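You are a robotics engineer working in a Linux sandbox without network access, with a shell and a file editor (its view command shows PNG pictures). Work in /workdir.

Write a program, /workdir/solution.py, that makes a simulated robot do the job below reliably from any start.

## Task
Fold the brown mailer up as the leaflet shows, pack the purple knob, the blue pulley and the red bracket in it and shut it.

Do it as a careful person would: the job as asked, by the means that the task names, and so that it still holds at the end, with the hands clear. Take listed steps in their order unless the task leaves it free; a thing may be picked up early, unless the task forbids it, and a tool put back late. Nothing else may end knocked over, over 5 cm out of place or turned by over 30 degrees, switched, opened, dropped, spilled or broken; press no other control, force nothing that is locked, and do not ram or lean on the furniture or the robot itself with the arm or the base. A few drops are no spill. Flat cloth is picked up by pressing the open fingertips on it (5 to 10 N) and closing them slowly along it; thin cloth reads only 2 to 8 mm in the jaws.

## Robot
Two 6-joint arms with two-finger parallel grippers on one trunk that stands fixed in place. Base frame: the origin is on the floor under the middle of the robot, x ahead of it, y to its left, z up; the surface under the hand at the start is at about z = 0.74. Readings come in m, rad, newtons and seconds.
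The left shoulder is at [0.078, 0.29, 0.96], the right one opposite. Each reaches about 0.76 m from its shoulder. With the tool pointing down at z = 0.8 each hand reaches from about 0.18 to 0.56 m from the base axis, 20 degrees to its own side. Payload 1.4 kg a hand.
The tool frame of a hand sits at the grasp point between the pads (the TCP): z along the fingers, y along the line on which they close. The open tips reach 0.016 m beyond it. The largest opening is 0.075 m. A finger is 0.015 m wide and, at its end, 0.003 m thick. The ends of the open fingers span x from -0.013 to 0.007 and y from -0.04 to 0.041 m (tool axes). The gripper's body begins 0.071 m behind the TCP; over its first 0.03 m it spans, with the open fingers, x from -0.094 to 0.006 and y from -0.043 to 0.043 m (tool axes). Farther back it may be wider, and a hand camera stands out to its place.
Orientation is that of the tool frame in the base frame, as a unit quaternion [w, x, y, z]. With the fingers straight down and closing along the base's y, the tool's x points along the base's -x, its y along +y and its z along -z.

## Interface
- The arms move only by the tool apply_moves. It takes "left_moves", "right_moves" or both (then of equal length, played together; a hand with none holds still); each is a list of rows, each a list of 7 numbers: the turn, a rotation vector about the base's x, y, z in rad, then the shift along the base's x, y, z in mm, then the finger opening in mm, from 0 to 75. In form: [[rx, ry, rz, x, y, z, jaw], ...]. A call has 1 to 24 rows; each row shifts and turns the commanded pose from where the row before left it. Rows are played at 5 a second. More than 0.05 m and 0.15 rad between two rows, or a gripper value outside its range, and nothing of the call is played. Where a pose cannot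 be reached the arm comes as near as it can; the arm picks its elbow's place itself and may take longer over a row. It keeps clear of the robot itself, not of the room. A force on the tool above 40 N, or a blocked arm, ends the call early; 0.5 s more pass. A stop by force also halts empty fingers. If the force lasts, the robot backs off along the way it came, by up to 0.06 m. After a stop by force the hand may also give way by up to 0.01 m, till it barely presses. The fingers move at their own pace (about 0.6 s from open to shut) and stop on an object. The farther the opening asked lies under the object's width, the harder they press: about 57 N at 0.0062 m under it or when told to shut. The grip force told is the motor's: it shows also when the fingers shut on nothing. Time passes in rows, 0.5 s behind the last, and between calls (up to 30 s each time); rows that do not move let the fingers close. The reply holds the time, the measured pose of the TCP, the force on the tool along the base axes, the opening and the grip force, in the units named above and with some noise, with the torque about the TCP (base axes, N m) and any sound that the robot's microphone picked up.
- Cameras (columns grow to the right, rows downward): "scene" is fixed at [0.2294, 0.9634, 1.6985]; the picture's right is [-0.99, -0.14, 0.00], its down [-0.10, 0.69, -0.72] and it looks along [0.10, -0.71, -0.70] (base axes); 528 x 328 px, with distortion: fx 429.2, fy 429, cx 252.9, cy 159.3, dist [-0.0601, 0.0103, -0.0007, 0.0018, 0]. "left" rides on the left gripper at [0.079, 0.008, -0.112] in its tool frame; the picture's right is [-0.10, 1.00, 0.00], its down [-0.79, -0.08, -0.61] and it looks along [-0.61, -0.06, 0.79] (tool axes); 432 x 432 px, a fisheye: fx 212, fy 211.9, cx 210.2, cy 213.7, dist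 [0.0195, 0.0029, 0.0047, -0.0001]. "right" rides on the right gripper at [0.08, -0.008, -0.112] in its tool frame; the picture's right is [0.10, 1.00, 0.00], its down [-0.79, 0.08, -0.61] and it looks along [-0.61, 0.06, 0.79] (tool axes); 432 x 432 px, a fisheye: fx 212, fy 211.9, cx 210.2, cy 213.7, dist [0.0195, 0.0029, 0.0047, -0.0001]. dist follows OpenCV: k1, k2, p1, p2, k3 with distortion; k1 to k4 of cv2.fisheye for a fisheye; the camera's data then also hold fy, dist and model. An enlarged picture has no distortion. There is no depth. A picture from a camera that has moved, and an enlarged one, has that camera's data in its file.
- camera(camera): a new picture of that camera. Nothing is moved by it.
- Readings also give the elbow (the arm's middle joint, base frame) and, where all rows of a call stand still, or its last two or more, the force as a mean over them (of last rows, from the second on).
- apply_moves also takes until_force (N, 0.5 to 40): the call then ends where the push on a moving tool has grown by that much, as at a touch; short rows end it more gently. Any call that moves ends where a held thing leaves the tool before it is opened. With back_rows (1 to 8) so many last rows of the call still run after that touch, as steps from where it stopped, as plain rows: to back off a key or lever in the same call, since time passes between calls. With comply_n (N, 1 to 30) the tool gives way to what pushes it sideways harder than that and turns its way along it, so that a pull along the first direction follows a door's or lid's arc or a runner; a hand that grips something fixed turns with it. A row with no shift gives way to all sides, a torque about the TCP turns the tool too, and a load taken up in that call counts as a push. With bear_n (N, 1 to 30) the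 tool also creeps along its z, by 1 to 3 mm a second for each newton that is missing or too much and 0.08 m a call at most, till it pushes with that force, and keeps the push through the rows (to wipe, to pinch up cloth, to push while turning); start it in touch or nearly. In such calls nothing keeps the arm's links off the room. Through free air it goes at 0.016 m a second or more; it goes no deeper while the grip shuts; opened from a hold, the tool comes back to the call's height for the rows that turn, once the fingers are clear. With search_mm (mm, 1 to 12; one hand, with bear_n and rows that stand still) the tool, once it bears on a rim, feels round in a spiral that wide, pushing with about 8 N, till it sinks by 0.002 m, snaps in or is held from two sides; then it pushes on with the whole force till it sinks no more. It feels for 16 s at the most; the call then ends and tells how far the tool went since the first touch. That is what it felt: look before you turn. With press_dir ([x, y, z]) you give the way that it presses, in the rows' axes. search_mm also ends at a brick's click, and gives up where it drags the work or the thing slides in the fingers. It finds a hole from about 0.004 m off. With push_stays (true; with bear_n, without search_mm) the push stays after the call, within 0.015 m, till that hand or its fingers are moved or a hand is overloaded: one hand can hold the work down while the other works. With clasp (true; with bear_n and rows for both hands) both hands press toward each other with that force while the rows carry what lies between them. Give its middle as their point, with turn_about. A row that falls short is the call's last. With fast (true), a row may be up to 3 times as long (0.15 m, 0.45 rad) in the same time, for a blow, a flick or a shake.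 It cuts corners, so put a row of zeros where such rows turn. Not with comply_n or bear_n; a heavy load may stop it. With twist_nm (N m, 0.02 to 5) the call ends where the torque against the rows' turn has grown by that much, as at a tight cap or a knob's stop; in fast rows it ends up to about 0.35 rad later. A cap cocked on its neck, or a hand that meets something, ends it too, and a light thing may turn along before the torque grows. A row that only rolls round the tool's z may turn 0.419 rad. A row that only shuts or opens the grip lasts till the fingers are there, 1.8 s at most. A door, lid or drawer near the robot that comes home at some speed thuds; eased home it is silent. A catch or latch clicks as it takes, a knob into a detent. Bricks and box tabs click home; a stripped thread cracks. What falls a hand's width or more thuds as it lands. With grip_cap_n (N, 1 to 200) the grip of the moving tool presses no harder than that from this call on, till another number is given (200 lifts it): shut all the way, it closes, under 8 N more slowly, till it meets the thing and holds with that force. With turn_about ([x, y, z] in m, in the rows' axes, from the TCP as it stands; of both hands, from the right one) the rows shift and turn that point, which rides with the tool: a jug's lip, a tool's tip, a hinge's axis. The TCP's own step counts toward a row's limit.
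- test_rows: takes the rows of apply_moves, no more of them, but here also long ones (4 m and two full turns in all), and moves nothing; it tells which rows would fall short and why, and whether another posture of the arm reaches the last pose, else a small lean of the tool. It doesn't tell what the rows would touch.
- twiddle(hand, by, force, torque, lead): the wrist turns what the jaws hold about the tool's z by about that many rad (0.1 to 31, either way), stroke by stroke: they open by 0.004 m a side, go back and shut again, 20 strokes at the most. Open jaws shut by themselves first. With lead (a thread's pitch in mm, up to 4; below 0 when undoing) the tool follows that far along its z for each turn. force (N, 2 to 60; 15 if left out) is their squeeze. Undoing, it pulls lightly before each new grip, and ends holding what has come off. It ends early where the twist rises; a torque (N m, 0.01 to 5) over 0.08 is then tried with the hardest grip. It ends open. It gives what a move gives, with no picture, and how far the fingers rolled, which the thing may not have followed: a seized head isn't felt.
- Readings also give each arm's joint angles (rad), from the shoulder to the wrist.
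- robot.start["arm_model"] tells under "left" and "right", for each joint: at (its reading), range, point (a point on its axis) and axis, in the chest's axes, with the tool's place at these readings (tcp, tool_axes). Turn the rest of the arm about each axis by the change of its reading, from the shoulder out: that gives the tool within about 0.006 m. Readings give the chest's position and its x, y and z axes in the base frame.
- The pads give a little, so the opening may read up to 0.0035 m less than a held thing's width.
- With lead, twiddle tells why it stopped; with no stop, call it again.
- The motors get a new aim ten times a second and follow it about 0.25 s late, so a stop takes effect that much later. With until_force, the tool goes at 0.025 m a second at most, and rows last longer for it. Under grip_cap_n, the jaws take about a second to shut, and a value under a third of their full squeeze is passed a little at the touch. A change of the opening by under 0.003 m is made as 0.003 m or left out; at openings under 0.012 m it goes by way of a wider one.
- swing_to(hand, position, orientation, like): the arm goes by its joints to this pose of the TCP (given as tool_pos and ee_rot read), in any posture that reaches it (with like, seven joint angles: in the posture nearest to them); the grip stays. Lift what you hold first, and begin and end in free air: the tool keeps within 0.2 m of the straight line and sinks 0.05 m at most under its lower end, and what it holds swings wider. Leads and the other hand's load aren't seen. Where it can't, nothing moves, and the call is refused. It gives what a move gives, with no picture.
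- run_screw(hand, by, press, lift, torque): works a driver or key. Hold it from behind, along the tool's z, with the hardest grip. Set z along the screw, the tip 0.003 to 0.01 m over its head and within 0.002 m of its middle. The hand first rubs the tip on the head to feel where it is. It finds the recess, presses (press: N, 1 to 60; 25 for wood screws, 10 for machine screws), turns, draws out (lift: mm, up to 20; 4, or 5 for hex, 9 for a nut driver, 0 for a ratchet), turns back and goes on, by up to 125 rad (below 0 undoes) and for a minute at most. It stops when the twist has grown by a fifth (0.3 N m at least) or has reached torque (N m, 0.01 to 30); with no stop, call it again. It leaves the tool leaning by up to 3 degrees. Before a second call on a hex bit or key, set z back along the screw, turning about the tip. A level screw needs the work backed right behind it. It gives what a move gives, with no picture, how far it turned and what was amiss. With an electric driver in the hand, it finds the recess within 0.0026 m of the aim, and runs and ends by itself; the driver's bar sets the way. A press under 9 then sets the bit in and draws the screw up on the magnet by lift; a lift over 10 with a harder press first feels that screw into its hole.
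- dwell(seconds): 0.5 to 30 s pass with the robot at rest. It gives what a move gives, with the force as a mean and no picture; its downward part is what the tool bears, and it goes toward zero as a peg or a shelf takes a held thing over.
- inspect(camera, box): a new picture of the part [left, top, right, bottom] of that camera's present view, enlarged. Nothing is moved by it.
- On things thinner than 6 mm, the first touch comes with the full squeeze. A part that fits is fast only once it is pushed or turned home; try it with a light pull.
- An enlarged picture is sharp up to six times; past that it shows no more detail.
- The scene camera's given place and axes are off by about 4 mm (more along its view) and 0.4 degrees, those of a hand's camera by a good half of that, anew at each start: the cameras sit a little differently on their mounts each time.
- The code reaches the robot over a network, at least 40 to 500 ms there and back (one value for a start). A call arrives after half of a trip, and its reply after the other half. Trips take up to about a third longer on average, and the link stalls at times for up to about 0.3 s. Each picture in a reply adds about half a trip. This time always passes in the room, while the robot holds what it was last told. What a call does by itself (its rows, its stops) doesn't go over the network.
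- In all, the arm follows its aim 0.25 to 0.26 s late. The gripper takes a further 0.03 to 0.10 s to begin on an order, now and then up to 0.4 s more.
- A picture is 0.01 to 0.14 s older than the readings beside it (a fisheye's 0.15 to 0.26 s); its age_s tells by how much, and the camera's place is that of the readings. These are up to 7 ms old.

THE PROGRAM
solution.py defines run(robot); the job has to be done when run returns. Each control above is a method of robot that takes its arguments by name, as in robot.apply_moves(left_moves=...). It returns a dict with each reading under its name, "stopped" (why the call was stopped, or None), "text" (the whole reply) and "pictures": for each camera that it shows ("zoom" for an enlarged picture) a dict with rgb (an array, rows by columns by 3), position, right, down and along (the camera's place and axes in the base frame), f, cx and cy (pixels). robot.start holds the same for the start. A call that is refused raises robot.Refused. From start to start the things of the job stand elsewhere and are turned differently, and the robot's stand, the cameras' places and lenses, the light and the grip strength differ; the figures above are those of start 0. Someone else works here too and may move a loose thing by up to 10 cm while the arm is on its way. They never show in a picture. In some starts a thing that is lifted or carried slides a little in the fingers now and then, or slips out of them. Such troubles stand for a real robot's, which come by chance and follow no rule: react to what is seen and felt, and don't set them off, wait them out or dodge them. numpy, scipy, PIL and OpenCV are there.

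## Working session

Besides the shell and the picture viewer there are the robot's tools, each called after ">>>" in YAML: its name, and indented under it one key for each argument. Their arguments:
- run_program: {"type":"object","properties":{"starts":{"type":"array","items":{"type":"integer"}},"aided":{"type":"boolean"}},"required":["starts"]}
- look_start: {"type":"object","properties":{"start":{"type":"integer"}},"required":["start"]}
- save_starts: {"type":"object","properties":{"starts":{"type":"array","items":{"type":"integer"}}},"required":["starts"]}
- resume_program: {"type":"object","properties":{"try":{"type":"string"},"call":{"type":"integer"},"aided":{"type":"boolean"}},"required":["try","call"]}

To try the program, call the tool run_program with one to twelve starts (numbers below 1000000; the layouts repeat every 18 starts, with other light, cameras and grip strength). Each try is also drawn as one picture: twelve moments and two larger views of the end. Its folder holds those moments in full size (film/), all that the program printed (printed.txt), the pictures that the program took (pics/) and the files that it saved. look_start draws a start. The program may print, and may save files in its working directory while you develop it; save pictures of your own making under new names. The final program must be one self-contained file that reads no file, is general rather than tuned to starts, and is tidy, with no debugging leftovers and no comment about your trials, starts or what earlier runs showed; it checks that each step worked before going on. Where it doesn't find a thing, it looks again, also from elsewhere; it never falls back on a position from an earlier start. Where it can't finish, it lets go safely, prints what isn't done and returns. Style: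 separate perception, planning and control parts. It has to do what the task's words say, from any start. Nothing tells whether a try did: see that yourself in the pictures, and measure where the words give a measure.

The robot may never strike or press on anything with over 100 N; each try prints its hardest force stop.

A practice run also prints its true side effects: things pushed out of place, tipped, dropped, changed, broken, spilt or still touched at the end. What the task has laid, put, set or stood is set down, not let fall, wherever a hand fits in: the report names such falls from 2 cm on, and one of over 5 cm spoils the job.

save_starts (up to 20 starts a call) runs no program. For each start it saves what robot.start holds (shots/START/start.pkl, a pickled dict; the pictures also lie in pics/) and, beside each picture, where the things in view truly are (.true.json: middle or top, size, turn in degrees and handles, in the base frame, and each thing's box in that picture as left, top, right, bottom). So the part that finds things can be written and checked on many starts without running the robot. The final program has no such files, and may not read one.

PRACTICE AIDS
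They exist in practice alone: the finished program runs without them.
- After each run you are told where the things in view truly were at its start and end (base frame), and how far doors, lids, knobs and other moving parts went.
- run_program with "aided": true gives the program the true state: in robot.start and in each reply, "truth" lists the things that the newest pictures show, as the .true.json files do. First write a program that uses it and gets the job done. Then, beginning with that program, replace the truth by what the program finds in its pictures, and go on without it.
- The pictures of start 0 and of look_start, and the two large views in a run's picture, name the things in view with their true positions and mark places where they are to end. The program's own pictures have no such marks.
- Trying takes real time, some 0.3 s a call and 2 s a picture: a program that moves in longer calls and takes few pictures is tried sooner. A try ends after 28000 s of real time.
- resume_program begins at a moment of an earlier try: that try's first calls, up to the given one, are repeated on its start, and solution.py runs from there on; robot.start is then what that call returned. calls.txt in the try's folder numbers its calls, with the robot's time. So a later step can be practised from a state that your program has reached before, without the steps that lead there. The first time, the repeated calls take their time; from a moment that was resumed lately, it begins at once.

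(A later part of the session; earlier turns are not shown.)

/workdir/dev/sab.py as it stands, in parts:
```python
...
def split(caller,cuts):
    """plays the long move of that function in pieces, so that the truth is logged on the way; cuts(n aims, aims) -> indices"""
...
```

```bash
cd /workdir && sed -n 381,744p src/7_steps.py
```

```text
        bench, hand, reach = self.bench, self.hand, self.bench.reach(self.hand)

        def push(back, lid=0, force=0):
            return reach.pose(behind("lid", {"back": back, "lid": lid}, (195, 76), attitude(0, 0, 50)), push=(-force, 0, 0))

        first, last = push(bench.box["back"] - 9), push(77)
        bench.move({hand: [reach.tip((10, 210, 120), attitude(0, 0, 50)), reach.beside(first, (0, 90, 0)), first]})
        bench.move({hand: [push(angle - 6, 0, 1), push(angle, 3, 1.5)]}, wait=4, back=angle)
        bench.move({hand: [push(angle - 3), last, reach.beside(last, (0, 95, 0))]})

    def square_walls(self):
        """The flap clears the wing only while the back wall leans back a little, and the ear only while it leans no more."""
        angle = 85
        for _ in range(4):
            self.nudge_back(angle)
            self.bench.look_out([self.hand])
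            if self.bench.box["back"] > 84.5:
                return
            angle += min(86.5 - self.bench.box["back"], 4)
        raise Setback("the back wall does not stay up")


class SecondSideWall(SideWall):
    """The helper holds the finished wall of the other side."""

    def hold_mailer(self):
        slide_by_wall(self.bench, self.helper, self.place)

    def lifting(self):
        pose, holding = self.bench.box.pose, self.helper.aim
        hinge = transform(pose, (0, 98.3 * self.helper.side, CARD / 2))
        rolls = [turn_about(hinge, self.hand.side * pose[:3, 0], angle) for angle in (0, 3, 6, 9)]
        return [holding.eased().but(pose=roll @ holding.pose) for roll in rolls], Box(rolls[-1] @ pose), holding

    def square_walls(self):
        """The finished side holds them square."""


def take_front_wall(bench, hand, v):
    grip, pose, front = FrontGrip(hand, v), bench.box.pose, bench.box["front"]
    astride = grip.aim(pose, front, jaw=40)
    off = astride.backed_off(60, 30)
    bench.move({hand: [bench.reach(hand).beside(off, (0, 130, 40)), off, astride]})
    bench.move({hand: [astride.but(jaw=12), astride.but(jaw=0), astride.but(jaw=0), grip.aim(pose, front, down(10))]}, wait=2)
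    bench.confirm_hold(hand, "front wall", ONE_CARD)


def take_side_wall(bench, hand):
    reach, turn = bench.reach(hand), attitude(0, -28)
    astride = reach.tip((-5, WALL_V, 24), turn, 40, step=14)
    bench.move({hand: [reach.tip((-40, 110, 130), turn, 40), reach.tip((-25, WALL_V, 85), turn, 40), astride,
                       astride.but(jaw=15), reach.tip((-5, WALL_V, 24), turn)]}, wait=3)
    bench.confirm_hold(hand, "side wall", DOUBLE_WALL)


def slide_by_wall(bench, hand, place):
    """Slides the box by its finished wall on this hand's side, and keeps it pressed down there."""
    helper = bench.other(hand)
    if not hand.hold:
        bench.look_out([hand])
        take_side_wall(bench, hand)
    if helper.hold:
        bench.release(helper, 36, 60)
    start, grip = bench.box.pose, inverse(bench.box.pose) @ hand.aim.pose
    lookout = Reach(helper, start).pose(LOOKOUT, helper.aim.jaw, step=40)
    bench.move({helper: [lookout]})
    way = [shift(z=3) @ start, shift(z=3) @ place, place]
    bench.move({hand: [Aim(pose @ grip, step=16) for pose in way] + [Aim(place @ grip, push=down(10))],
                helper: [Reach(helper, place).pose(LOOKOUT, helper.aim.jaw, step=16)]}, pose=place)
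    bench.look([helper])


class Porter:
    """Moves the parts: out of the way before the folding, and into the box after it."""

    GRIP_HEIGHT = 2

    def __init__(self, bench, layout):
        self.bench, self.layout = bench, layout
        self.packed, self.carried = [], None

    def others(self, part):
        return [pose for name, pose in self.bench.parts.items() if name != part.name]

    def sight(self, part, hand, enough, within):
        """Looks for a part round the place where it should be."""
        return find_part([self.bench.driver.picture(hand)], part, enough, self.bench.parts[part.name][:3, 3], within)

    def find_dropped(self):
        if self.carried:
            self.bench.parts[self.carried.name] = Survey(self.bench).search_part(self.carried)
            self.carried = None

    def choose_grasp(self, part, box):
        """The best grasp to which the robot finds the way clear, and that way down to where the hand looks."""
        bench, pose, refused = self.bench, self.bench.parts[part.name], []
        hand, room, place = self.layout.hand_for(pose), Room(bench.mat, self.others(part), box), pose[:3, 3]
        leans = Room.LEANS + ((-12,) if box is None else ())
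        bench.come_forward(bench.other(hand))
        for _ in range(12):
            grasp = room.best_grasp(hand, place, grips_of(part, pose), leans, refused)[0]
            way = grasp.way_from(hand.aim, place, Room.HOVER, Room.OPENING, 40) + [grasp.aim(place, 70, Room.OPENING)]
            if bench.driver.is_clear(hand, way + [grasp.aim(place, 0, Room.OPENING, step=20)]):
                return grasp, way
            refused.append(grasp)
        raise Setback(f"no hand gets at the {part.name}")

    def pick(self, part, box=None):
        """Takes the part from the table and returns the grasp."""
        bench = self.bench
        for _ in range(6):
            believed = bench.parts[part.name]
            grasp, way = self.choose_grasp(part, box)
            bench.move({grasp.hand: way}, wait=2)
            seen = self.sight(part, grasp.hand, ONE_SIGHTING, 160)
            if seen is not None:
                bench.parts[part.name] = seen
                yaw, ahead = min(grips_of(part, seen), key=lambda grip: abs(grip[0] - grasp.yaw))
                if np.linalg.norm((seen - believed)[:3, 3]) < 15 and abs(yaw - grasp.yaw) < 20:
                    grasp = replace(grasp, yaw=yaw, ahead=ahead)
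                    if self.grip(part, grasp):
                        return grasp
            bench.move({grasp.hand: [way[-2]]})
            if seen is None:
                bench.parts[part.name] = Survey(bench).search_part(part)
        raise Setback(f"the {part.name} cannot be taken")

    def grip(self, part, grasp):
        """Tells whether the jaws hold the part; they shut lightly first, so that a miss does not fling it."""
        bench, hand, place = self.bench, grasp.hand, self.bench.parts[part.name][:3, 3]
        astride = grasp.aim(place, self.GRIP_HEIGHT, Room.OPENING, step=8)
        bench.move({hand: [grasp.aim(place, 35, Room.OPENING), astride]}, wait=1)
        bench.move({hand: [astride.but(jaw=0)]}, wait=6, grip=10)
        if not A_PART[0] < hand.width < A_PART[1]:
            bench.move({hand: [astride, astride, grasp.aim(place, 35, Room.OPENING)]})
            return False
        bench.move({hand: [hand.aim]}, wait=2)
        self.carried = part
        bench.confirm_hold(hand, part.name, A_PART)
        return True

    def set_down(self, part, grasp, place, yaw, floor=0):
        """Lowers the held part until it stands, opens the jaws a little, leaves and looks where it is."""
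        bench, hand = self.bench, grasp.hand
        height = floor + self.GRIP_HEIGHT
        bench.move({hand: [grasp.aim(place, height + 22, step=14), grasp.aim(place, height, step=6),
                           grasp.aim(place, height, push=down(4))]}, wait=1)
        opened = grasp.aim(place, height, hand.width + 9)
        hand.hold = None
        bench.move({hand: [opened.but(jaw=0), opened, opened, grasp.aim(place, 40, opened.jaw, step=12),
                           grasp.aim(place, Room.HOVER, opened.jaw)]}, wait=2)
        bench.parts[part.name] = on_table(*place[:2], yaw)
        seen = self.sight(part, hand, HALF_HIDDEN, 80)
        if seen is not None:
            bench.parts[part.name], self.carried = seen, None

    def clear_the_way(self):
        self.find_dropped()
        for part in PARTS * 2:
            if self.layout.in_the_way(part, self.bench.parts[part.name]):
                self.put_aside(part)
                self.find_dropped()

    def put_aside(self, part):
        bench = self.bench
        grasp = self.pick(part)
        origin = bench.parts[part.name]
        spot, setting = self.layout.waiting_place(grasp, origin[:3, 3], self.others(part))
        for height in (Room(bench.mat).carrying_height(origin[:3, 3], spot), Room.HOVER):
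            lifted = grasp.aim(origin[:3, 3], height, step=14)
            way = [lifted] + setting.way_from(lifted, spot, height, step=20)
            if bench.driver.is_clear(grasp.hand, way):
                break
        bench.move({grasp.hand: way})
        self.set_down(part, setting, spot, heading(origin) + setting.yaw - grasp.yaw)

    def is_inside(self, part):
        u, v, _ = transform(inverse(self.bench.box.pose), self.bench.parts[part.name][:3, 3])
        return abs(u) < BACK_U and abs(v) < WING_V

    def pack_all(self):
        self.find_dropped()
        for part in PARTS[len(self.packed):]:
            if not self.is_inside(part):
                self.put_in(part)
                self.find_dropped()
            if not self.is_inside(part):
                raise Setback(f"the {part.name} did not land in the box")
            self.packed.append(part)

    def put_in(self, part):
        bench = self.bench
        bench.move({hand: [beside_box(hand, bench.box.pose, Room.OPENING)] for hand in bench.hands})
        grasp = self.pick(part, bench.box.pose)
        hand, helper, origin = grasp.hand, bench.other(grasp.hand), bench.parts[part.name]
        bench.move({hand: [grasp.aim(origin[:3, 3], Room.HOVER, step=14), beside_box(hand, bench.box.pose)]})
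        bench.look_out([helper])
        placing, place = packing_grasp(grasp, bench.box.pose, part.slot)
        bench.move({helper: [beside_box(helper, bench.box.pose, Room.OPENING)]})
        bench.move({hand: [placing.aim(place - 6 * bench.box.pose[:3, 0], 80, step=20)]})
        self.set_down(part, placing, place, heading(origin) + placing.yaw - grasp.yaw, CARD)
        bench.move({hand: [beside_box(hand, bench.box.pose, hand.aim.jaw)]})


class Lid:
    """Bends the tuck flap and the wings in and shuts the lid with the tuck flap held back."""

    # The angles of the lid and of the tuck flap, the tool's lean, and its push towards the back wall and downwards.
    CLOSING = ((5, 110, 0, 0.1, 7), (14, 114, 0, 0.25, 7), (24, 118, -2, 0.5, 6), (36, 122, -8, 0.75, 5), (48, 124, -16, 0.9, 4),
               (60, 124, -24, 1, 3), (69, 123, -30, 0.9, 3), (76, 112, -33, 0.5, 3))

    def __init__(self, bench, hand):
        self.bench, self.hand, self.helper = bench, hand, bench.other(hand)
        self.bent = set()

    def stance(self):
        return {crease: self.bench.box[crease] for crease in ("back", "lid")}

    def hold_lid(self):
        bench, hand, reach = self.bench, self.hand, self.bench.reach(self.hand)
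        turn = square_attitude(86, 0, 48)
        tool = make_pose(turn, transform(panel_pose("lid", self.stance()), [LID_U + 85, 66, CARD / 2]) - turn @ PAD_MIDDLE)
        astride = reach.pose(tool, 50, step=20)
        off = astride.backed_off(75)
        bench.move({hand: [reach.beside(off, (-70, 40, 0)), reach.beside(off, (0, 25, 0)), astride]})
        bench.move({hand: [astride.but(jaw=12), astride.but(jaw=0), astride.but(jaw=0), reach.pose(tool, push=down(7))]}, wait=2)
        bench.confirm_hold(hand, "lid", ONE_CARD)

    def bend(self, hand, aims, **options):
        """Moves one hand while the other, which holds the box, pushes against it."""
        holder = self.bench.other(hand)
        self.bench.move({hand: aims, holder: [holder.aim.but(push=holder.aim.push + 0.8 * (hand.aim.push - aim.push)) for aim in aims]},
                        **options)

    def bend_tuck(self, hand):
        bench, reach = self.bench, self.bench.reach(hand)

        def push(angle, force=0, jaw=50, gap=0):
            folds = {**self.stance(), "tuck": angle}
            turn = square_attitude(np.interp(angle, [0, 90], [80, 74]), np.interp(angle, [0, 20, 50], [10, 8, 0]),
                                   np.interp(angle, [0, 40, 90, 130], [40, 34, 20, 18]))
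            tool = behind("tuck", folds, (TUCK_U + 44, 18), turn, jaw, 1, gap)
            return reach.pose(tool, jaw, force * panel_pose("tuck", folds)[:3, 2], 12)

        first, last = push(0, gap=14), push(70)
        bench.move({hand: [reach.beside(first, (-90, 110, 30)), reach.beside(first, (0, 110, 30)), first.but(step=25)]})
        self.bend(hand, [push(0), push(8, 4.5), push(18, 6), push(30, 6), push(44, 6), push(58, 6), push(72, 6), push(86, 5.5),
                         push(100, 5), push(114, 4.5, 44), push(126, 4, 38)], wait=4, tuck=126)
        self.bend(hand, [push(110, 2, 44), push(90, 1), last, reach.beside(last, (0, 90, 20))], tuck=67)

    def bend_wing(self, hand):
        bench, reach = self.bench, self.bench.reach(hand)

        def push(angle, force=0, jaw=60, gap=0):
            folds = {**self.stance(), "wing": angle}
            turn = square_attitude(84, np.interp(angle, [90, 150], [-2, -9]), np.interp(angle, [90, 150], [54, 56]))
            lever = np.interp(angle, [0, 18, 44, 72, 120, 138], [38, 36, 32, 30, 30, 34])
            tool = behind("wing", folds, (LID_U + 56, WING_V + lever), turn, jaw, 1, gap)
            return reach.pose(tool, jaw, force * panel_pose("wing", folds)[:3, 2], 12)

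        first, last = push(0, gap=14), push(90)
        bench.move({hand: [reach.beside(first, (-10, 50, 40)), reach.beside(first, (0, 40, 20)), first.but(step=25)]})
        self.bend(hand, [push(0), push(8, 2.8), push(18, 4), push(30, 4.2), push(44, 4.4), push(58, 4.4), push(72, 4.4), push(86, 4.2),
                         push(103, 3.8), push(120, 3.4, 50), push(138, 2, 36), push(150, 1, 26), push(160, 0, 18)],
                  wait=2, **hand.own_folds(wing=160))
        bench.driver.dwell(6)
        self.bend(hand, [push(140, 1, 34), push(115, 1, 50), last, reach.beside(last, (0, 40, 15))], **hand.own_folds(wing=94))

    def bend_in(self, hand, flap, bend, view, enough):
        """Bends a flap until a look shows that it stays in."""
        bench = self.bench
        for _ in range(3):
            bend(hand)
            bench.look_out([hand])
            if view is not LOOKOUT:
                bench.expect(**{flap: bench.box[flap]})
                bench.look_out([hand], view)
                bench.move({hand: [bench.reach(hand).pose(LOOKOUT, hand.aim.jaw, step=40)]})
            if bench.box[flap] > enough:
                self.bent.add(flap)
                return
        raise Setback(f"a flap of the lid does not stay bent on the {hand.name} side")

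    def bend_flaps(self):
        """The lid can be held only beside a wing that is still flat; after that the front wall is held."""
        bench, hand, helper = self.bench, self.hand, self.helper
        bench.look_out(bench.hands)
        if "tuck" not in self.bent:
            self.hold_lid()
            bench.look([helper])
            self.bend_in(helper, "tuck", self.bend_tuck, LOOKOUT, 48)
        for bender in (helper, hand):
            holder = bench.other(bender)
            if bender.own("wing") not in self.bent:
                if not holder.hold:
                    take_front_wall(bench, holder, 30)
                self.bend_in(bender, bender.own("wing"), self.bend_wing, PAST_WING, 84)
                bench.release(holder, 50, 75 if holder.hold.thing == "lid" else 50)
                bench.look_out(bench.hands)

    def on_lid(self, angle, force=0, jaw=62, lean=0, gap=0):
        folds = {"back": self.bench.box["back"], "lid": angle}
        tool = behind("lid", folds, (LID_U + 84, -10), square_attitude(-90, lean, 26), jaw, 1, gap)
        return self.bench.reach(self.helper).pose(tool, jaw, down(force), 8)

    def cage(self, lid, tuck, lean, inward=0, downward=0, depth=30, jaw=None):
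        tool, jaw = cage_pose(self.bench.box["back"], lid, tuck, lean, depth, jaw)
        return self.bench.reach(self.helper).pose(tool, jaw, (inward, 0, -downward), 10)

    def way_down(self):
        """The aims that lead the tuck flap in, bent no farther than it needs: its spring keeps the lid shut."""
        lid, tuck = self.bench.box["lid"], self.bench.box["tuck"]

        def resistance(angle):
            """A crease that has been bent before yields lightly as far as it was bent."""
            return 1 if lid < 8 else ramp(angle, lid, 2.2 * lid)

        closing = [self.cage(angle, held, lean, inward, downward * resistance(angle))
                   for angle, held, lean, inward, downward in self.CLOSING if angle > lid + 3]
        return [self.cage(lid, tuck, 0, depth=24, jaw=32), self.cage(lid + 2, 100, 0, 0, 7 * resistance(lid + 2), 25, 32)] + closing

    def hold_down(self):
        """Presses on the top of a side wall, beside the lid's way; else the box would slide away from the tuck flap."""
        bench, hand, reach, turn = self.bench, self.hand, self.bench.reach(self.hand), attitude(0, -12, 36)
        beside = reach.tip((-25, 150, 110), turn)
        for v in (95.5, 92):
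            on_wall = reach.tip((-10, v, WALL_HEIGHT), turn, step=5)
            bench.move({hand: [beside, reach.beside(on_wall, (0, 1, 17), 20), on_wall, on_wall.but(push=down(8))]}, wait=1)
            if not hand.is_off_aim():
                bench.move({hand: [on_wall.but(push=down(15))]})
                return [on_wall, reach.beside(on_wall, (0, 1, 17), 20), beside]
        raise Setback("the finger slips off the top of the side wall")

    def lower(self):
        bench, hand, reach = self.bench, self.helper, self.bench.reach(self.helper)
        aims = self.way_down()
        above = reach.beside(aims[0], (0, 0, 25))
        letting_go = self.hold_down()
        bench.move({hand: [reach.beside(above, (-110, 60, -5)), reach.beside(above, (-60, 10, 10)), above]})
        bench.move({hand: aims}, wait=1, lid=72, tuck=115)
        if hand.tip_error()[2] > 35:
            bench.move({hand: [aim.eased() for aim in aims[::-1]] + [above]}, lid=20, tuck=85)
            self.bent -= {"wing", "wing_r"}
            raise Setback("a wing has met the top of its wall")
        bench.move({hand: [self.on_lid(76, 3, 50, -18), self.on_lid(77, 4)], self.hand: letting_go}, lid=77, tuck=100)

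    def press_home(self):
        """Held shut, the lid's crease loses some of its spring."""
        bench, hand = self.bench, self.helper
        bench.move({hand: [self.on_lid(83, 5), self.on_lid(90, 6), self.on_lid(91, 14)]}, lid=91, tuck=92)
        bench.driver.dwell(15)
        bench.move({hand: [self.on_lid(91), self.on_lid(91, gap=50)]})
        bench.look_out(bench.hands)
        if bench.box["lid"] < 86:
            raise Setback("the lid does not stay shut")

    def close(self):
        lid = self.bench.box["lid"]
        if lid < 70:
            self.bend_flaps()
            self.lower()
        else:
            self.bench.move({self.helper: [self.on_lid(lid, gap=50).but(step=30), self.on_lid(lid)]})
        self.press_home()
```

```bash
cd /workdir && python3 - <<'E'
import random,glob
done=[935516, 919354, 38401, 657926, 376317, 878465, 15979, 908548, 84003, 836652, 594252, 875238]
L=sorted(s%18 for s in done); print(L)
rest=[l for l in range(18) if l not in L]; print(rest)
tried={int(d.split('start')[1]) for d in glob.glob('runs/*_start*')}
random.seed(87)
lay=rest+[15]
while len(lay)<12: lay.append(random.randrange(18))
s=[18*random.randrange(100,55000)+l for l in lay]
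print(lay,s,[x for x in s if x in tried])
E
cat dev/sab.py; cat dev/har.py | head -80
```

```text
[0, 2, 4, 6, 7, 8, 9, 11, 12, 13, 15, 16]
[1, 3, 5, 10, 14, 17]
[1, 3, 5, 10, 14, 17, 15, 4, 6, 17, 3, 8] [891415, 397479, 762323, 642718, 833756, 388457, 839229, 146236, 430818, 19835, 327495, 456452] []
"""one-off faults for trying the recovery paths"""
import os,sys,numpy as np
import prog as P
def miss_tuck():
    way0=P.Lid.way_down; C=P.Lid.CLOSING
    def way(self):
        P.Lid.CLOSING=C if self.closings else tuple((a,min(t,92),l,0,d) for a,t,l,i,d in C)
        return way0(self)
    P.Lid.way_down=way
def weak_wing(which):
    in0=P.Lid.bend_in; bend0=P.Lid.bend; n=[0]
    def bend_in(self,hand,flap,bend,view,enough):
        weak=flap.startswith('wing') and hand is getattr(self,which) and not n[0]
        if weak:
            n[0]=1; dwell=self.bench.driver.dwell; self.bench.driver.dwell=lambda s:None
            P.Lid.bend=lambda s,h,aims,**o:bend0(s,h,aims[:-2] if len(aims)>10 else aims,**o)
            try: in0(self,hand,flap,bend,view,55)
            finally: P.Lid.bend=bend0; del self.bench.driver.dwell
        else: in0(self,hand,flap,bend,view,enough)
    P.Lid.bend_in=bend_in
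def fail_roll(cls):
    roll0=P.SideWall.roll; n=[0]
    def roll(self):
        if isinstance(self,cls) and not n[0]:
            n[0]=1; self.hand.is_off_aim=lambda:True
            try: roll0(self)
            finally: del self.hand.is_off_aim
        else: roll0(self)
    P.SideWall.roll=roll
def split(caller,cuts):
    """plays the long move of that function in pieces, so that the truth is logged on the way; cuts(n aims, aims) -> indices"""
    move0=P.Bench.move
    def move(b,aims,*a,**k):
        (h,L),*rest=aims.items()
        if sys._getframe(1).f_code.co_name==caller and not rest and len(L)>=4 and (k.get('lid')==72 or caller!='lower'):
            i=0
            for j in cuts(len(L),b):
                move0(b,{h:L[i:j]}); i=j
            return move0(b,{h:L[i:]},*a,**k)
        return move0(b,aims,*a,**k)
    P.Bench.move=move
def start(): return int(os.getcwd().split('start')[-1])
"""dev harness: runs prog.py's Job with a trace and checkpoints"""
import sys,os,pickle,time,traceback,numpy as np
sys.path[:0]=['/workdir','/workdir/dev']
import prog as P
TRACE=[]; S=dict(calls=0,t=0,chunk=0,truth=None,reply=None)
class Spy:
    def __init__(s,robot): s._r=robot; s.start=robot.start; s.Refused=robot.Refused
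    def __getattr__(s,name):
        f=getattr(s._r,name)
        def call(**kw):
            S['calls']+=1; n=S['calls']
            if n<=S.get('upto',0):
                name0,kw0,r=pickle.load(open(f"{S['from']}/rec/{n:04d}.pkl",'rb'))
                assert name0==name,(n,name0,name)
                for k in kw:
                    if k.endswith('_moves') and name=='apply_moves' and (np.shape(kw[k])!=np.shape(kw0.get(k)) or np.abs(np.subtract(kw[k],kw0[k])).max()>0.3): print('replay differs at',n,where())
                kw=kw0
                if isinstance(r,str): record(n,name,kw,r); raise s.Refused(r)
            else:
                try: r=f(**kw)
                except s.Refused as e: record(n,name,kw,str(e)); note(name,'REFUSED',e); raise
            record(n,name,kw,r)
            if 't' in r: S['t']=r['t']; S['reply']=r
            if 'truth' in r: S['truth']=r['truth']
            if name=='camera': TRACE.append(dict(kind='raw',call=S['calls'],camera=kw['camera'],data=r['pictures'][kw['camera']],truth=r.get('truth')))
            if name!='camera' and (r.get('stopped') or r.get('heard') or 'fall short' in r['text']):
                note(name,'stop',r.get('stopped'),'heard',r.get('heard'),r['text'][:400] if name=='test_rows' else '')
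            return r
        return call
def record(n,name,kw,r):
    os.makedirs('rec',exist_ok=True)
    pickle.dump((name,kw,r if name=='camera' or isinstance(r,str) else {k:v for k,v in r.items() if k!='pictures'}),open(f'rec/{n:04d}.pkl','wb'))
def where():
    f=sys._getframe(2)
    while f.f_code.co_name in('move','bend','release','look_out','look','_look','_move'): f=f.f_back
    return f'{f.f_code.co_name}:{f.f_lineno}'
def note(*a): TRACE.append(dict(kind='note',call=S['calls'],t=S['t'],text=' '.join(map(str,a))))
def snap(kind,tag,b,**kw):
    r=S['reply'] or {}
    TRACE.append(dict(kind=kind,tag=tag,call=S['calls'],t=S['t'],cpu=time.process_time(),box=(b.box.pose,dict(b.box.folds)),parts=dict(b.parts),truth=S['truth'],
        hands={h.name:dict(tool=h.tool(),aim=h.aim.pose,jaw=h.aim.jaw,push=h.aim.push,width=h.width,hold=h.hold and h.hold.thing,joints=h.joints,camera=h.arm.camera(h.joints),force=r.get(h.name+'_wrist_force')) for h in b.hands},**kw))
_move0,_look0=P.Bench.move,P.Bench.look
def _move(b,aims,*a,**k):
    tag=where()
    try: _move0(b,aims,*a,**k)
    finally: snap('move',tag,b,moved=[h.name for h in aims])
def _look(b,hands,*a,**k):
    tag=where(); guess=(b.box.pose,dict(b.box.folds))
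    try: return _look0(b,hands,*a,**k)
    finally: snap('look',tag,b,guess=guess,eyes=[h.name for h in hands],fit=S.pop('fit',None))
_refit0=P.refit_box
def _refit(*a,**k):
    s=_refit0(*a,**k); f=(s.hits,s.agreement,a[2],{k:12 if k in a[4] else 5 for k in a[3]}); S['fit']=max(f,S.get('fit',f),key=lambda t:t[0]*t[1]); return s
P.Bench.move,P.Bench.look,P.refit_box=_move,_look,_refit
def flush():
    if TRACE: os.makedirs('tr',exist_ok=True); pickle.dump(TRACE,open(f"tr/{S['calls']:04d}.pkl",'wb')); TRACE.clear()
def checkpoint(job,name):
    d=job.bench.driver; r=d.robot; d.robot=None; os.makedirs('ck',exist_ok=True)
    pickle.dump((job,S['calls']),open(f"ck/{S['calls']:04d}_{name}.pkl",'wb')); d.robot=r; flush()
def go(robot,ck=None,until=None,fix=None,attempts=None,at=None):
    """at=(RUN,START,CALL): replay from the last checkpoint before CALL with recorded replies, then go on live"""
    spy=Spy(robot)
    import glob,shutil
    if at:
        d=glob.glob(f'/workdir/runs/{at[0]:03d}_*start{at[1]}')[0]; S['from']=d; S['upto']=at[2]
        c=max(x for x in glob.glob(d+'/ck/*.pkl') if int(os.path.basename(x)[:4])<=at[2]); ck=c[len('/workdir/runs/'):]
        os.makedirs('ck',exist_ok=True); shutil.copy(c,'ck/')
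    if ck:
        job,S['calls']=pickle.load(open(glob.glob(f'/workdir/runs/{ck}*')[0],'rb')); job.bench.driver.robot=spy
        if fix: fix(job)
    else: job=P.Job(spy)
    if attempts: P.Job.ATTEMPTS=attempts
    attempt0,recover0=P.Job.attempt,P.Job.recover
    class Halt(Exception): pass
    def attempt(self,name,step):
        ok=attempt0(self,name,step); note('STEP',name,ok); snap('step',name,self.bench)
        if ok:
            self.done+=1; checkpoint(self,step.__name__); self.done-=1
        if step.__name__==until: raise Halt
        return ok
```

>>> run_program:
  starts: [891415,397479,762323,642718,833756,388457,839229,146236,430818,19835,327495,456452]

```text
start 891415: the program ran to its end; ended at 718 s after 486 calls; force stops 0; side effects: none; picture: runs/087_start891415/film.png
truly, at the start (base frame, m): brown mailer middle [0.35, -0.034, 0.741], turned -103.0 degrees; purple knob middle [0.526, 0.186, 0.75], turned -100.0 degrees; brown mailer inside top [0.354, -0.035, 0.743], turned -103.0 degrees; blue pulley middle [0.433, -0.296, 0.75], turned -69.0 degrees; red bracket middle [0.284, -0.303, 0.75], turned 160.0 degrees; brown mailer front wall middle [0.262, -0.013, 0.741], turned to 0.0 degrees (shut 90.0, open 0.0); brown mailer left front ear middle [0.291, 0.106, 0.741], turned to -0.0 degrees (shut 90.0, open 0.0); brown mailer left outer wall middle [0.379, 0.09, 0.741], turned to 0.0 degrees (shut 90.0, open 0.0); brown mailer left wall top middle [0.387, 0.122, 0.741], turned to 0.0 degrees (shut 90.0, open 0.0); brown mailer right front ear middle [0.235, -0.132, 0.741], turned to -0.0 degrees (shut 90.0, open 0.0); brown mailer left inner wall middle [0.394, 0.153, 0.741], turned to 0.0 degrees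 (shut 90.0, open 0.0); brown mailer back wall middle [0.438, -0.055, 0.741], turned to -0.0 degrees (shut 90.0, open 0.0); brown mailer right wall top middle [0.314, -0.189, 0.741], turned to 0.0 degrees (shut 90.0, open 0.0); brown mailer right inner wall middle [0.306, -0.22, 0.741], turned to 0.0 degrees (shut 90.0, open 0.0); brown mailer right outer wall middle [0.321, -0.158, 0.741], turned to 0.0 degrees (shut 90.0, open 0.0); brown mailer left back ear middle [0.465, 0.065, 0.741], turned to 0.0 degrees (shut 90.0, open 0.0)
truly, at the end (base frame, m): brown mailer left wall top middle [0.372, 0.051, 0.8], turned to 80.5 degrees (shut 90.0, open 0.0); brown mailer right wall top middle [0.384, -0.139, 0.8], turned to 81.3 degrees (shut 90.0, open 0.0); brown mailer left lid wing middle [0.373, 0.043, 0.776], turned to 91.1 degrees (shut 90.0, open 0.0); brown mailer right lid wing middle [0.383, -0.129, 0.776], turned to 93.7 degrees (shut 90.0, open 0.0); brown mailer left inner wall middle [0.373, 0.047, 0.772], turned to 98.7 degrees (shut 90.0, open 0.0); brown mailer left outer wall middle [0.372, 0.055, 0.771], turned to 89.6 degrees (shut 90.0, open 0.0); brown mailer right outer wall middle [0.384, -0.142, 0.771], turned to 89.6 degrees (shut 90.0, open 0.0); brown mailer right inner wall middle [0.384, -0.135, 0.772], turned to 97.9 degrees (shut 90.0, open 0.0); brown mailer lid middle [0.379, -0.044, 0.797], turned to 91.0 degrees (shut 90.0, open 0.0); brown mailer front wall middle [0.316, -0.048, 0.77], turned to 89.2 degrees (shut 90.0, open 0.0); brown mailer tuck flap middle [0.319, -0.047, 0.769], turned to 88.6 degrees (shut 90.0, open 0.0); brown mailer back wall middle [0.439, -0.04, 0.771], turned to 91.2 degrees (shut 90.0, open 0.0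); spool pinion middle [0.426, -0.396, 0.774], turned -90.0 degrees; crank middle [0.356, -0.41, 0.766], turned 90.0 degrees; red hex driver middle [0.485, 0.334, 0.818], turned -90.0 degrees; crank gear middle [0.426, -0.466, 0.783], turned -90.0 degrees
truly, parts that move: brown mailer front wall turns from 90 (shut) to 0 (open) degrees: 0 at the start, 0 to 89.7 on the way, 89.2 at the end; brown mailer left front ear turns from 90 (shut) to 0 (open) degrees: -0 at the start, -0.4 to 160.9 on the way, 89.5 at the end; brown mailer left outer wall turns from 90 (shut) to 0 (open) degrees: 0 at the start, 0 to 90.3 on the way, 89.6 at the end; brown mailer left wall top turns from 90 (shut) to 0 (open) degrees: 0 at the start, 0 to 98.4 on the way, 80.5 at the end; brown mailer right front ear turns from 90 (shut) to 0 (open) degrees: -0 at the start, -0 to 171.8 on the way, 89.5 at the end; brown mailer left inner wall turns from 90 (shut) to 0 (open) degrees: 0 at the start, 0 to 111.2 on the way, 98.7 at the end; brown mailer back wall turns from 90 (shut) to 0 (open) degrees: -0 at the start, -0 to 150.5 on the way, 91.2 at the end; brown mailer right wall top turns from 90 (shut) to 0 (open) degrees: 0 at the start, 0 to 98.1 on the way, 81.3 at the end

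start 397479: the program ran to its end; ended at 682 s after 466 calls; force stops 0; side effects: none; picture: runs/087_start397479/film.png
truly, at the start (base frame, m): brown mailer middle [0.389, 0.052, 0.741], turned -107.0 degrees; purple knob middle [0.637, 0.262, 0.75], turned 110.0 degrees; brown mailer inside top [0.393, 0.051, 0.743], turned -107.0 degrees; blue pulley middle [0.462, -0.197, 0.75], turned -128.0 degrees; red bracket middle [0.375, -0.237, 0.75], turned -28.0 degrees; brown mailer front wall middle [0.303, 0.078, 0.741], turned to 0.0 degrees (shut 90.0, open 0.0); brown mailer left front ear middle [0.339, 0.195, 0.741], turned to -0.0 degrees (shut 90.0, open 0.0); brown mailer left outer wall middle [0.426, 0.174, 0.741], turned to 0.0 degrees (shut 90.0, open 0.0); bearing plate middle [0.37, -0.47, 0.744], turned -90.0 degrees; brown mailer left wall top middle [0.435, 0.205, 0.741], turned to 0.0 degrees (shut 90.0, open 0.0); brown mailer right front ear middle [0.269, -0.04, 0.741], turned to -0.0 degrees (shut 90.0, open 0.0); brown mailer left inner wall middle [0.444, 0.236, 0.741], turned to 0.0 degrees (shut 90.0, open 0.0); brown mailer back wall middle [0.476, 0.026, 0.741], turned to -0.0 degrees (shut 90.0, open 0.0); brown mailer right outer wall middle [0.353, -0.07, 0.741], turned to 0.0 degrees (shut 90.0, open 0.0); spacer tube middle [0.456, -0.45, 0.763], turned -90.0 degrees; spacer tube middle [0.456, -0.502, 0.763], turned -90.0 degrees
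truly, at the end (base frame, m): brown mailer left wall top middle [0.358, 0.071, 0.8], turned to 80.5 degrees (shut 90.0, open 0.0); brown mailer right wall top middle [0.373, -0.118, 0.8], turned to 81.2 degrees (shut 90.0, open 0.0); brown mailer left lid wing middle [0.358, 0.064, 0.776], turned to 89.0 degrees (shut 90.0, open 0.0); brown mailer right lid wing middle [0.372, -0.109, 0.776], turned to 93.2 degrees (shut 90.0, open 0.0); brown mailer left inner wall middle [0.358, 0.068, 0.772], turned to 98.7 degrees (shut 90.0, open 0.0); brown mailer left outer wall middle [0.357, 0.075, 0.771], turned to 89.6 degrees (shut 90.0, open 0.0); brown mailer right outer wall middle [0.373, -0.122, 0.771], turned to 89.6 degrees (shut 90.0, open 0.0); brown mailer right inner wall middle [0.373, -0.115, 0.772], turned to 98.0 degrees (shut 90.0, open 0.0); brown mailer lid middle [0.366, -0.024, 0.797], turned to 91.0 degrees (shut 90.0, open 0.0); brown mailer front wall middle [0.304, -0.029, 0.77], turned to 89.2 degrees (shut 90.0, open 0.0); brown mailer tuck flap middle [0.307, -0.028, 0.769], turned to 88.6 degrees (shut 90.0, open 0.0); brown mailer back wall middle [0.426, -0.019, 0.771], turned to 91.2 degrees (shut 90.0, open 0.0); crank middle [0.456, -0.36, 0.766], turned 90.0 degrees; spool pinion middle [0.526, -0.346, 0.774], turned -90.0 degrees; crank gear middle [0.526, -0.416, 0.783], turned -90.0 degrees; spacer tube middle [0.456, -0.45, 0.763], turned -90.0 degrees
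truly, parts that move: brown mailer front wall turns from 90 (shut) to 0 (open) degrees: 0 at the start, 0 to 89.6 on the way, 89.2 at the end; brown mailer left front ear turns from 90 (shut) to 0 (open) degrees: -0 at the start, -0 to 160.2 on the way, 89.5 at the end; brown mailer left outer wall turns from 90 (shut) to 0 (open) degrees: 0 at the start, 0 to 90 on the way, 89.6 at the end; brown mailer left wall top turns from 90 (shut) to 0 (open) degrees: 0 at the start, 0 to 98.2 on the way, 80.5 at the end; brown mailer right front ear turns from 90 (shut) to 0 (open) degrees: -0 at the start, -0 to 168.2 on the way, 89.5 at the end; brown mailer left inner wall turns from 90 (shut) to 0 (open) degrees: 0 at the start, 0 to 111.3 on the way, 98.7 at the end; brown mailer back wall turns from 90 (shut) to 0 (open) degrees: -0 at the start, -0 to 148.5 on the way, 91.2 at the end; brown mailer right outer wall turns from 90 (shut) to 0 (open) degrees: 0 at the start, 0 to 90.4 on the way, 89.6 at the end

start 762323: the program ran to its end; ended at 776 s after 487 calls; force stops 0; side effects: none; picture: runs/087_start762323/film.png
truly, at the start (base frame, m): brown mailer middle [0.279, -0.103, 0.741], turned -83.0 degrees; purple knob middle [0.529, 0.101, 0.75], turned -85.0 degrees; brown mailer inside top [0.283, -0.102, 0.743], turned -83.0 degrees; blue pulley middle [0.413, -0.35, 0.75], turned 91.0 degrees; red bracket middle [0.512, -0.269, 0.75], turned 156.0 degrees; brown mailer left outer wall middle [0.264, 0.024, 0.741], turned to 0.0 degrees (shut 90.0, open 0.0); brown mailer left wall top middle [0.26, 0.056, 0.741], turned to 0.0 degrees (shut 90.0, open 0.0); brown mailer left inner wall middle [0.256, 0.088, 0.741],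 turned to 0.0 degrees (shut 90.0, open 0.0); brown mailer left back ear middle [0.353, 0.029, 0.741], turned to 0.0 degrees (shut 90.0, open 0.0); brown mailer left front ear middle [0.176, 0.008, 0.741], turned to -0.0 degrees (shut 90.0, open 0.0); brown mailer right inner wall middle [0.301, -0.293, 0.741], turned to 0.0 degrees (shut 90.0, open 0.0); brown mailer back wall middle [0.369, -0.092, 0.741], turned to -0.0 degrees (shut 90.0, open 0.0); brown mailer right wall top middle [0.297, -0.261, 0.741], turned to 0.0 degrees (shut 90.0, open 0.0); brown mailer front wall middle [0.189, -0.113, 0.741], turned to 0.0 degrees (shut 90.0, open 0.0); brown mailer right outer wall middle [0.294, -0.229, 0.741], turned to 0.0 degrees (shut 90.0, open 0.0); brown mailer right back ear middle [0.382, -0.214, 0.741], turned to 0.0 degrees (shut 90.0, open 0.0)
truly, at the end (base frame, m): brown mailer left wall top middle [0.365, 0.038, 0.8], turned to 80.4 degrees (shut 90.0, open 0.0); brown mailer right wall top middle [0.376, -0.152, 0.8], turned to 82.4 degrees (shut 90.0, open 0.0); brown mailer left lid wing middle [0.365, 0.029, 0.776], turned to 92.5 degrees (shut 90.0, open 0.0); brown mailer right lid wing middle [0.376, -0.143, 0.776], turned to 93.3 degrees (shut 90.0, open 0.0); brown mailer left inner wall middle [0.365, 0.034, 0.772], turned to 98.8 degrees (shut 90.0, open 0.0); brown mailer left outer wall middle [0.364, 0.041, 0.771], turned to 89.6 degrees (shut 90.0, open 0.0); brown mailer right outer wall middle [0.376, -0.155, 0.771], turned to 89.6 degrees (shut 90.0, open 0.0); brown mailer right inner wall middle [0.376, -0.148, 0.772], turned to 96.8 degrees (shut 90.0, open 0.0); brown mailer lid middle [0.371, -0.057, 0.797], turned to 91.2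 degrees (shut 90.0, open 0.0); brown mailer front wall middle [0.309, -0.061, 0.77], turned to 89.4 degrees (shut 90.0, open 0.0); brown mailer tuck flap middle [0.312, -0.061, 0.769], turned to 88.3 degrees (shut 90.0, open 0.0); brown mailer back wall middle [0.431, -0.053, 0.771], turned to 91.0 degrees (shut 90.0, open 0.0); red hex driver middle [0.535, 0.284, 0.818], turned -90.0 degrees; crank middle [0.406, -0.46, 0.766], turned 90.0 degrees; spool pinion middle [0.476, -0.446, 0.774], turned -90.0 degrees; tool stand middle [0.503, 0.33, 0.763], turned -90.0 degrees
truly, parts that move: brown mailer left outer wall turns from 90 (shut) to 0 (open) degrees: 0 at the start, 0 to 90.4 on the way, 89.6 at the end; brown mailer left wall top turns from 90 (shut) to 0 (open) degrees: 0 at the start, 0 to 99.2 on the way, 80.4 at the end; brown mailer left inner wall turns from 90 (shut) to 0 (open) degrees: 0 at the start, 0 to 112.2 on the way, 98.8 at the end; brown mailer left back ear turns from 90 (shut) to 0 (open) degrees: 0 at the start, -27.8 to 163.8 on the way, 89.6 at the end; brown mailer left front ear turns from 90 (shut) to 0 (open) degrees: -0 at the start, -0 to 159.8 on the way, 89.5 at the end; brown mailer right inner wall turns from 90 (shut) to 0 (open) degrees: 0 at the start, 0 to 110.2 on the way, 96.8 at the end; brown mailer back wall turns from 90 (shut) to 0 (open) degrees: -0 at the start, -0 to 147.9 on the way, 91 at the end; brown mailer right wall top turns from 90 (shut) to 0 (open) degrees: 0 at the start, 0 to 98.2 on the way, 82.4 at the end

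start 642718: the program ran to its end; ended at 813 s after 499 calls; force stops 0; side effects: none; picture: runs/087_start642718/film.png
truly, at the start (base frame, m): brown mailer middle [0.277, 0.174, 0.741], turned -85.0 degrees; purple knob middle [0.405, 0.378, 0.75], turned -165.0 degrees; brown mailer inside top [0.281, 0.174, 0.743], turned -85.0 degrees; blue pulley middle [0.563, -0.014, 0.75], turned 131.0 degrees; red bracket middle [0.371, -0.174, 0.75], turned 1.0 degrees; brown mailer right inner wall middle [0.292, -0.017, 0.741], turned to 0.0 degrees (shut 90.0, open 0.0); brown mailer right wall top middle [0.29, 0.015, 0.741], turned to 0.0 degrees (shut 90.0, open 0.0); brown mailer right outer wall middle [0.287, 0.047, 0.741], turned to 0.0 degrees (shut 90.0, open 0.0); brown mailer right front ear middle [0.198, 0.045, 0.741], turned to -0.0 degrees (shut 90.0, open 0.0); brown mailer right back ear middle [0.375, 0.059, 0.741], turned to 0.0 degrees (shut 90.0, open 0.0); brown mailer left outer wall middle [0.266, 0.301, 0.741], turned to 0.0 degrees (shut 90.0, open 0.0); brown mailer left back ear middle [0.356, 0.303, 0.741], turned to 0.0 degrees (shut 90.0, open 0.0); brown mailer back wall middle [0.367, 0.181, 0.741], turned to -0.0 degrees (shut 90.0, open 0.0); brown mailer left wall top middle [0.264, 0.333, 0.741], turned to 0.0 degrees (shut 90.0, open 0.0); brown mailer left inner wall middle [0.261, 0.365, 0.741], turned to 0.0 degrees (shut 90.0, open 0.0); brown mailer left front ear middle [0.178, 0.289, 0.741], turned to -0.0 degrees (shut 90.0, open 0.0)
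truly, at the end (base frame, m): brown mailer left wall top middle [0.356, 0.147, 0.8], turned to 80.6 degrees (shut 90.0, open 0.0); brown mailer right wall top middle [0.368, -0.043, 0.8], turned to 82.1 degrees (shut 90.0, open 0.0); brown mailer left lid wing middle [0.356, 0.138, 0.776], turned to 92.8 degrees (shut 90.0, open 0.0); brown mailer left inner wall middle [0.356, 0.144, 0.772], turned to 98.6 degrees (shut 90.0, open 0.0); brown mailer left outer wall middle [0.356, 0.151, 0.771], turned to 89.6 degrees (shut 90.0, open 0.0); brown mailer right lid wing middle [0.367, -0.033, 0.776], turned to 94.4 degrees (shut 90.0, open 0.0); brown mailer right outer wall middle [0.368, -0.046, 0.771], turned to 89.6 degrees (shut 90.0, open 0.0); brown mailer right inner wall middle [0.368, -0.039, 0.772], turned to 97.1 degrees (shut 90.0, open 0.0); brown mailer lid middle [0.362, 0.052, 0.797], turned to 90.9 degrees (shut 90.0, open 0.0); brown mailer front wall middle [0.3, 0.048, 0.77], turned to 89.2 degrees (shut 90.0, open 0.0); brown mailer tuck flap middle [0.303, 0.049, 0.769], turned to 88.6 degrees (shut 90.0, open 0.0); brown mailer back wall middle [0.423, 0.056, 0.771], turned to 91.2 degrees (shut 90.0, open 0.0); crank middle [0.356, -0.26, 0.766], turned 90.0 degrees; spool pinion middle [0.426, -0.246, 0.774], turned -90.0 degrees; crank gear middle [0.426, -0.316, 0.783], turned -90.0 degrees; gear holder middle [0.393, -0.321, 0.747], turned -90.0 degrees
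truly, parts that move: brown mailer right inner wall turns from 90 (shut) to 0 (open) degrees: 0 at the start, 0 to 112.2 on the way, 97.1 at the end; brown mailer right wall top turns from 90 (shut) to 0 (open) degrees: 0 at the start, 0 to 99.1 on the way, 82.1 at the end; brown mailer right outer wall turns from 90 (shut) to 0 (open) degrees: 0 at the start, 0 to 90.4 on the way, 89.6 at the end; brown mailer right front ear turns from 90 (shut) to 0 (open) degrees: -0 at the start, -0 to 166.6 on the way, 89.5 at the end; brown mailer right back ear turns from 90 (shut) to 0 (open) degrees: 0 at the start, -31.6 to 150.8 on the way, 89.6 at the end; brown mailer left outer wall turns from 90 (shut) to 0 (open) degrees: 0 at the start, 0 to 90.5 on the way, 89.6 at the end; brown mailer left back ear turns from 90 (shut) to 0 (open) degrees: 0 at the start, -31.6 to 164.6 on the way, 89.6 at the end; brown mailer back wall turns from 90 (shut) to 0 (open) degrees: -0 at the start, -0 to 148.9 on the way, 91.2 at the end

start 833756: the program ran to its end; ended at 860 s after 513 calls; force stops 0; side effects: none; picture: runs/087_start833756/film.png
truly, at the start (base frame, m): brown mailer middle [0.327, 0.102, 0.741], turned -98.0 degrees; purple knob middle [0.488, 0.296, 0.75], turned -76.0 degrees; brown mailer inside top [0.331, 0.101, 0.743], turned -98.0 degrees; blue pulley middle [0.379, -0.214, 0.75], turned 84.0 degrees; red bracket middle [0.459, -0.208, 0.75], turned 30.0 degrees; brown mailer right inner wall middle [0.299, -0.088, 0.741], turned to 0.0 degrees (shut 90.0, open 0.0); brown mailer right wall top middle [0.303, -0.057, 0.741], turned to 0.0 degrees (shut 90.0, open 0.0); brown mailer right outer wall middle [0.308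, -0.025, 0.741], turned to 0.0 degrees (shut 90.0, open 0.0); brown mailer right back ear middle [0.397, -0.032, 0.741], turned to 0.0 degrees (shut 90.0, open 0.0); brown mailer left outer wall middle [0.345, 0.228, 0.741], turned to 0.0 degrees (shut 90.0, open 0.0); brown mailer right front ear middle [0.221, -0.006, 0.741], turned to -0.0 degrees (shut 90.0, open 0.0); brown mailer left wall top middle [0.35, 0.26, 0.741], turned to 0.0 degrees (shut 90.0, open 0.0); brown mailer left inner wall middle [0.354, 0.291, 0.741], turned to 0.0 degrees (shut 90.0, open 0.0); brown mailer left back ear middle [0.433, 0.21, 0.741], turned to 0.0 degrees (shut 90.0, open 0.0); brown mailer left front ear middle [0.256, 0.235, 0.741], turned to -0.0 degrees (shut 90.0, open 0.0); brown mailer right lid wing middle [0.49, -0.032, 0.741], turned to 0.0 degrees (shut 90.0, open 0.0)
truly, at the end (base frame, m): brown mailer left wall top middle [0.36, 0.133, 0.8], turned to 80.6 degrees (shut 90.0, open 0.0); brown mailer right wall top middle [0.371, -0.057, 0.8], turned to 83.3 degrees (shut 90.0, open 0.0); brown mailer left lid wing middle [0.36, 0.123, 0.776], turned to 94.0 degrees (shut 90.0, open 0.0); brown mailer right lid wing middle [0.37, -0.046, 0.776], turned to 96.4 degrees (shut 90.0, open 0.0); brown mailer left inner wall middle [0.36, 0.129, 0.772], turned to 98.6 degrees (shut 90.0, open 0.0); brown mailer left outer wall middle [0.36, 0.136, 0.771], turned to 89.6 degrees (shut 90.0, open 0.0); brown mailer right outer wall middle [0.371, -0.06, 0.771], turned to 89.6 degrees (shut 90.0, open 0.0); brown mailer right inner wall middle [0.37, -0.053, 0.772], turned to 96.0 degrees (shut 90.0, open 0.0); brown mailer lid middle [0.366, 0.038, 0.797], turned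 to 91.1 degrees (shut 90.0, open 0.0); brown mailer front wall middle [0.303, 0.035, 0.77], turned to 89.3 degrees (shut 90.0, open 0.0); brown mailer tuck flap middle [0.306, 0.035, 0.769], turned to 88.5 degrees (shut 90.0, open 0.0); brown mailer back wall middle [0.426, 0.041, 0.771], turned to 91.1 degrees (shut 90.0, open 0.0); crank middle [0.406, -0.31, 0.766], turned 90.0 degrees; spool pinion middle [0.476, -0.296, 0.774], turned -90.0 degrees; crank gear middle [0.476, -0.366, 0.783], turned -90.0 degrees; red hex driver middle [0.535, 0.434, 0.818], turned -90.0 degrees
truly, parts that move: brown mailer right inner wall turns from 90 (shut) to 0 (open) degrees: 0 at the start, -0.1 to 111.6 on the way, 96 at the end; brown mailer right wall top turns from 90 (shut) to 0 (open) degrees: 0 at the start, -0.3 to 99 on the way, 83.3 at the end; brown mailer right outer wall turns from 90 (shut) to 0 (open) degrees: 0 at the start, 0 to 90.4 on the way, 89.6 at the end; brown mailer right back ear turns from 90 (shut) to 0 (open) degrees: 0 at the start, -33.6 to 154.1 on the way, 89.6 at the end; brown mailer left outer wall turns from 90 (shut) to 0 (open) degrees: 0 at the start, 0 to 90.6 on the way, 89.6 at the end; brown mailer right front ear turns from 90 (shut) to 0 (open) degrees: -0 at the start, -0 to 167.4 on the way, 89.5 at the end; brown mailer left wall top turns from 90 (shut) to 0 (open) degrees: 0 at the start, 0 to 99 on the way, 80.6 at the end; brown mailer left inner wall turns from 90 (shut) to 0 (open) degrees: 0 at the start, 0 to 111.5 on the way, 98.6 at the end

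start 388457: the program ran to its end; ended at 707 s after 484 calls; force stops 0; side effects: none; picture: runs/087_start388457/film.png
truly, at the start (base frame, m): brown mailer middle [0.374, -0.089, 0.741], turned -88.0 degrees; purple knob middle [0.559, 0.2, 0.75], turned -150.0 degrees; brown mailer inside top [0.378, -0.089, 0.743], turned -88.0 degrees; blue pulley middle [0.263, -0.311, 0.75], turned 73.0 degrees; red bracket middle [0.521, -0.28, 0.75], turned 109.0 degrees; brown mailer left front ear middle [0.281, 0.03, 0.741], turned to -0.0 degrees (shut 90.0, open 0.0); brown mailer right inner wall middle [0.379, -0.281, 0.741], turned to 0.0 degrees (shut 90.0, open 0.0); brown mailer right wall top middle [0.378, -0.249, 0.741], turned to 0.0 degrees (shut 90.0, open 0.0); brown mailer right outer wall middle [0.377, -0.217, 0.741], turned to 0.0 degrees (shut 90.0, open 0.0); brown mailer right front ear middle [0.288, -0.214, 0.741], turned to -0.0 degrees (shut 90.0, open 0.0); brown mailer left outer wall middle [0.37, 0.038, 0.741], turned to 0.0 degrees (shut 90.0, open 0.0); brown mailer left wall top middle [0.369, 0.07, 0.741], turned to 0.0 degrees (shut 90.0, open 0.0); brown mailer left inner wall middle [0.368, 0.102, 0.741], turned to 0.0 degrees (shut 90.0, open 0.0); crank middle [0.406, -0.41, 0.766], turned 90.0 degrees; brown mailer front wall middle [0.283, -0.092, 0.741], turned to 0.0 degrees (shut 90.0, open 0.0); brown mailer right back ear middle [0.466, -0.209, 0.741], turned to 0.0 degrees (shut 90.0, open 0.0)
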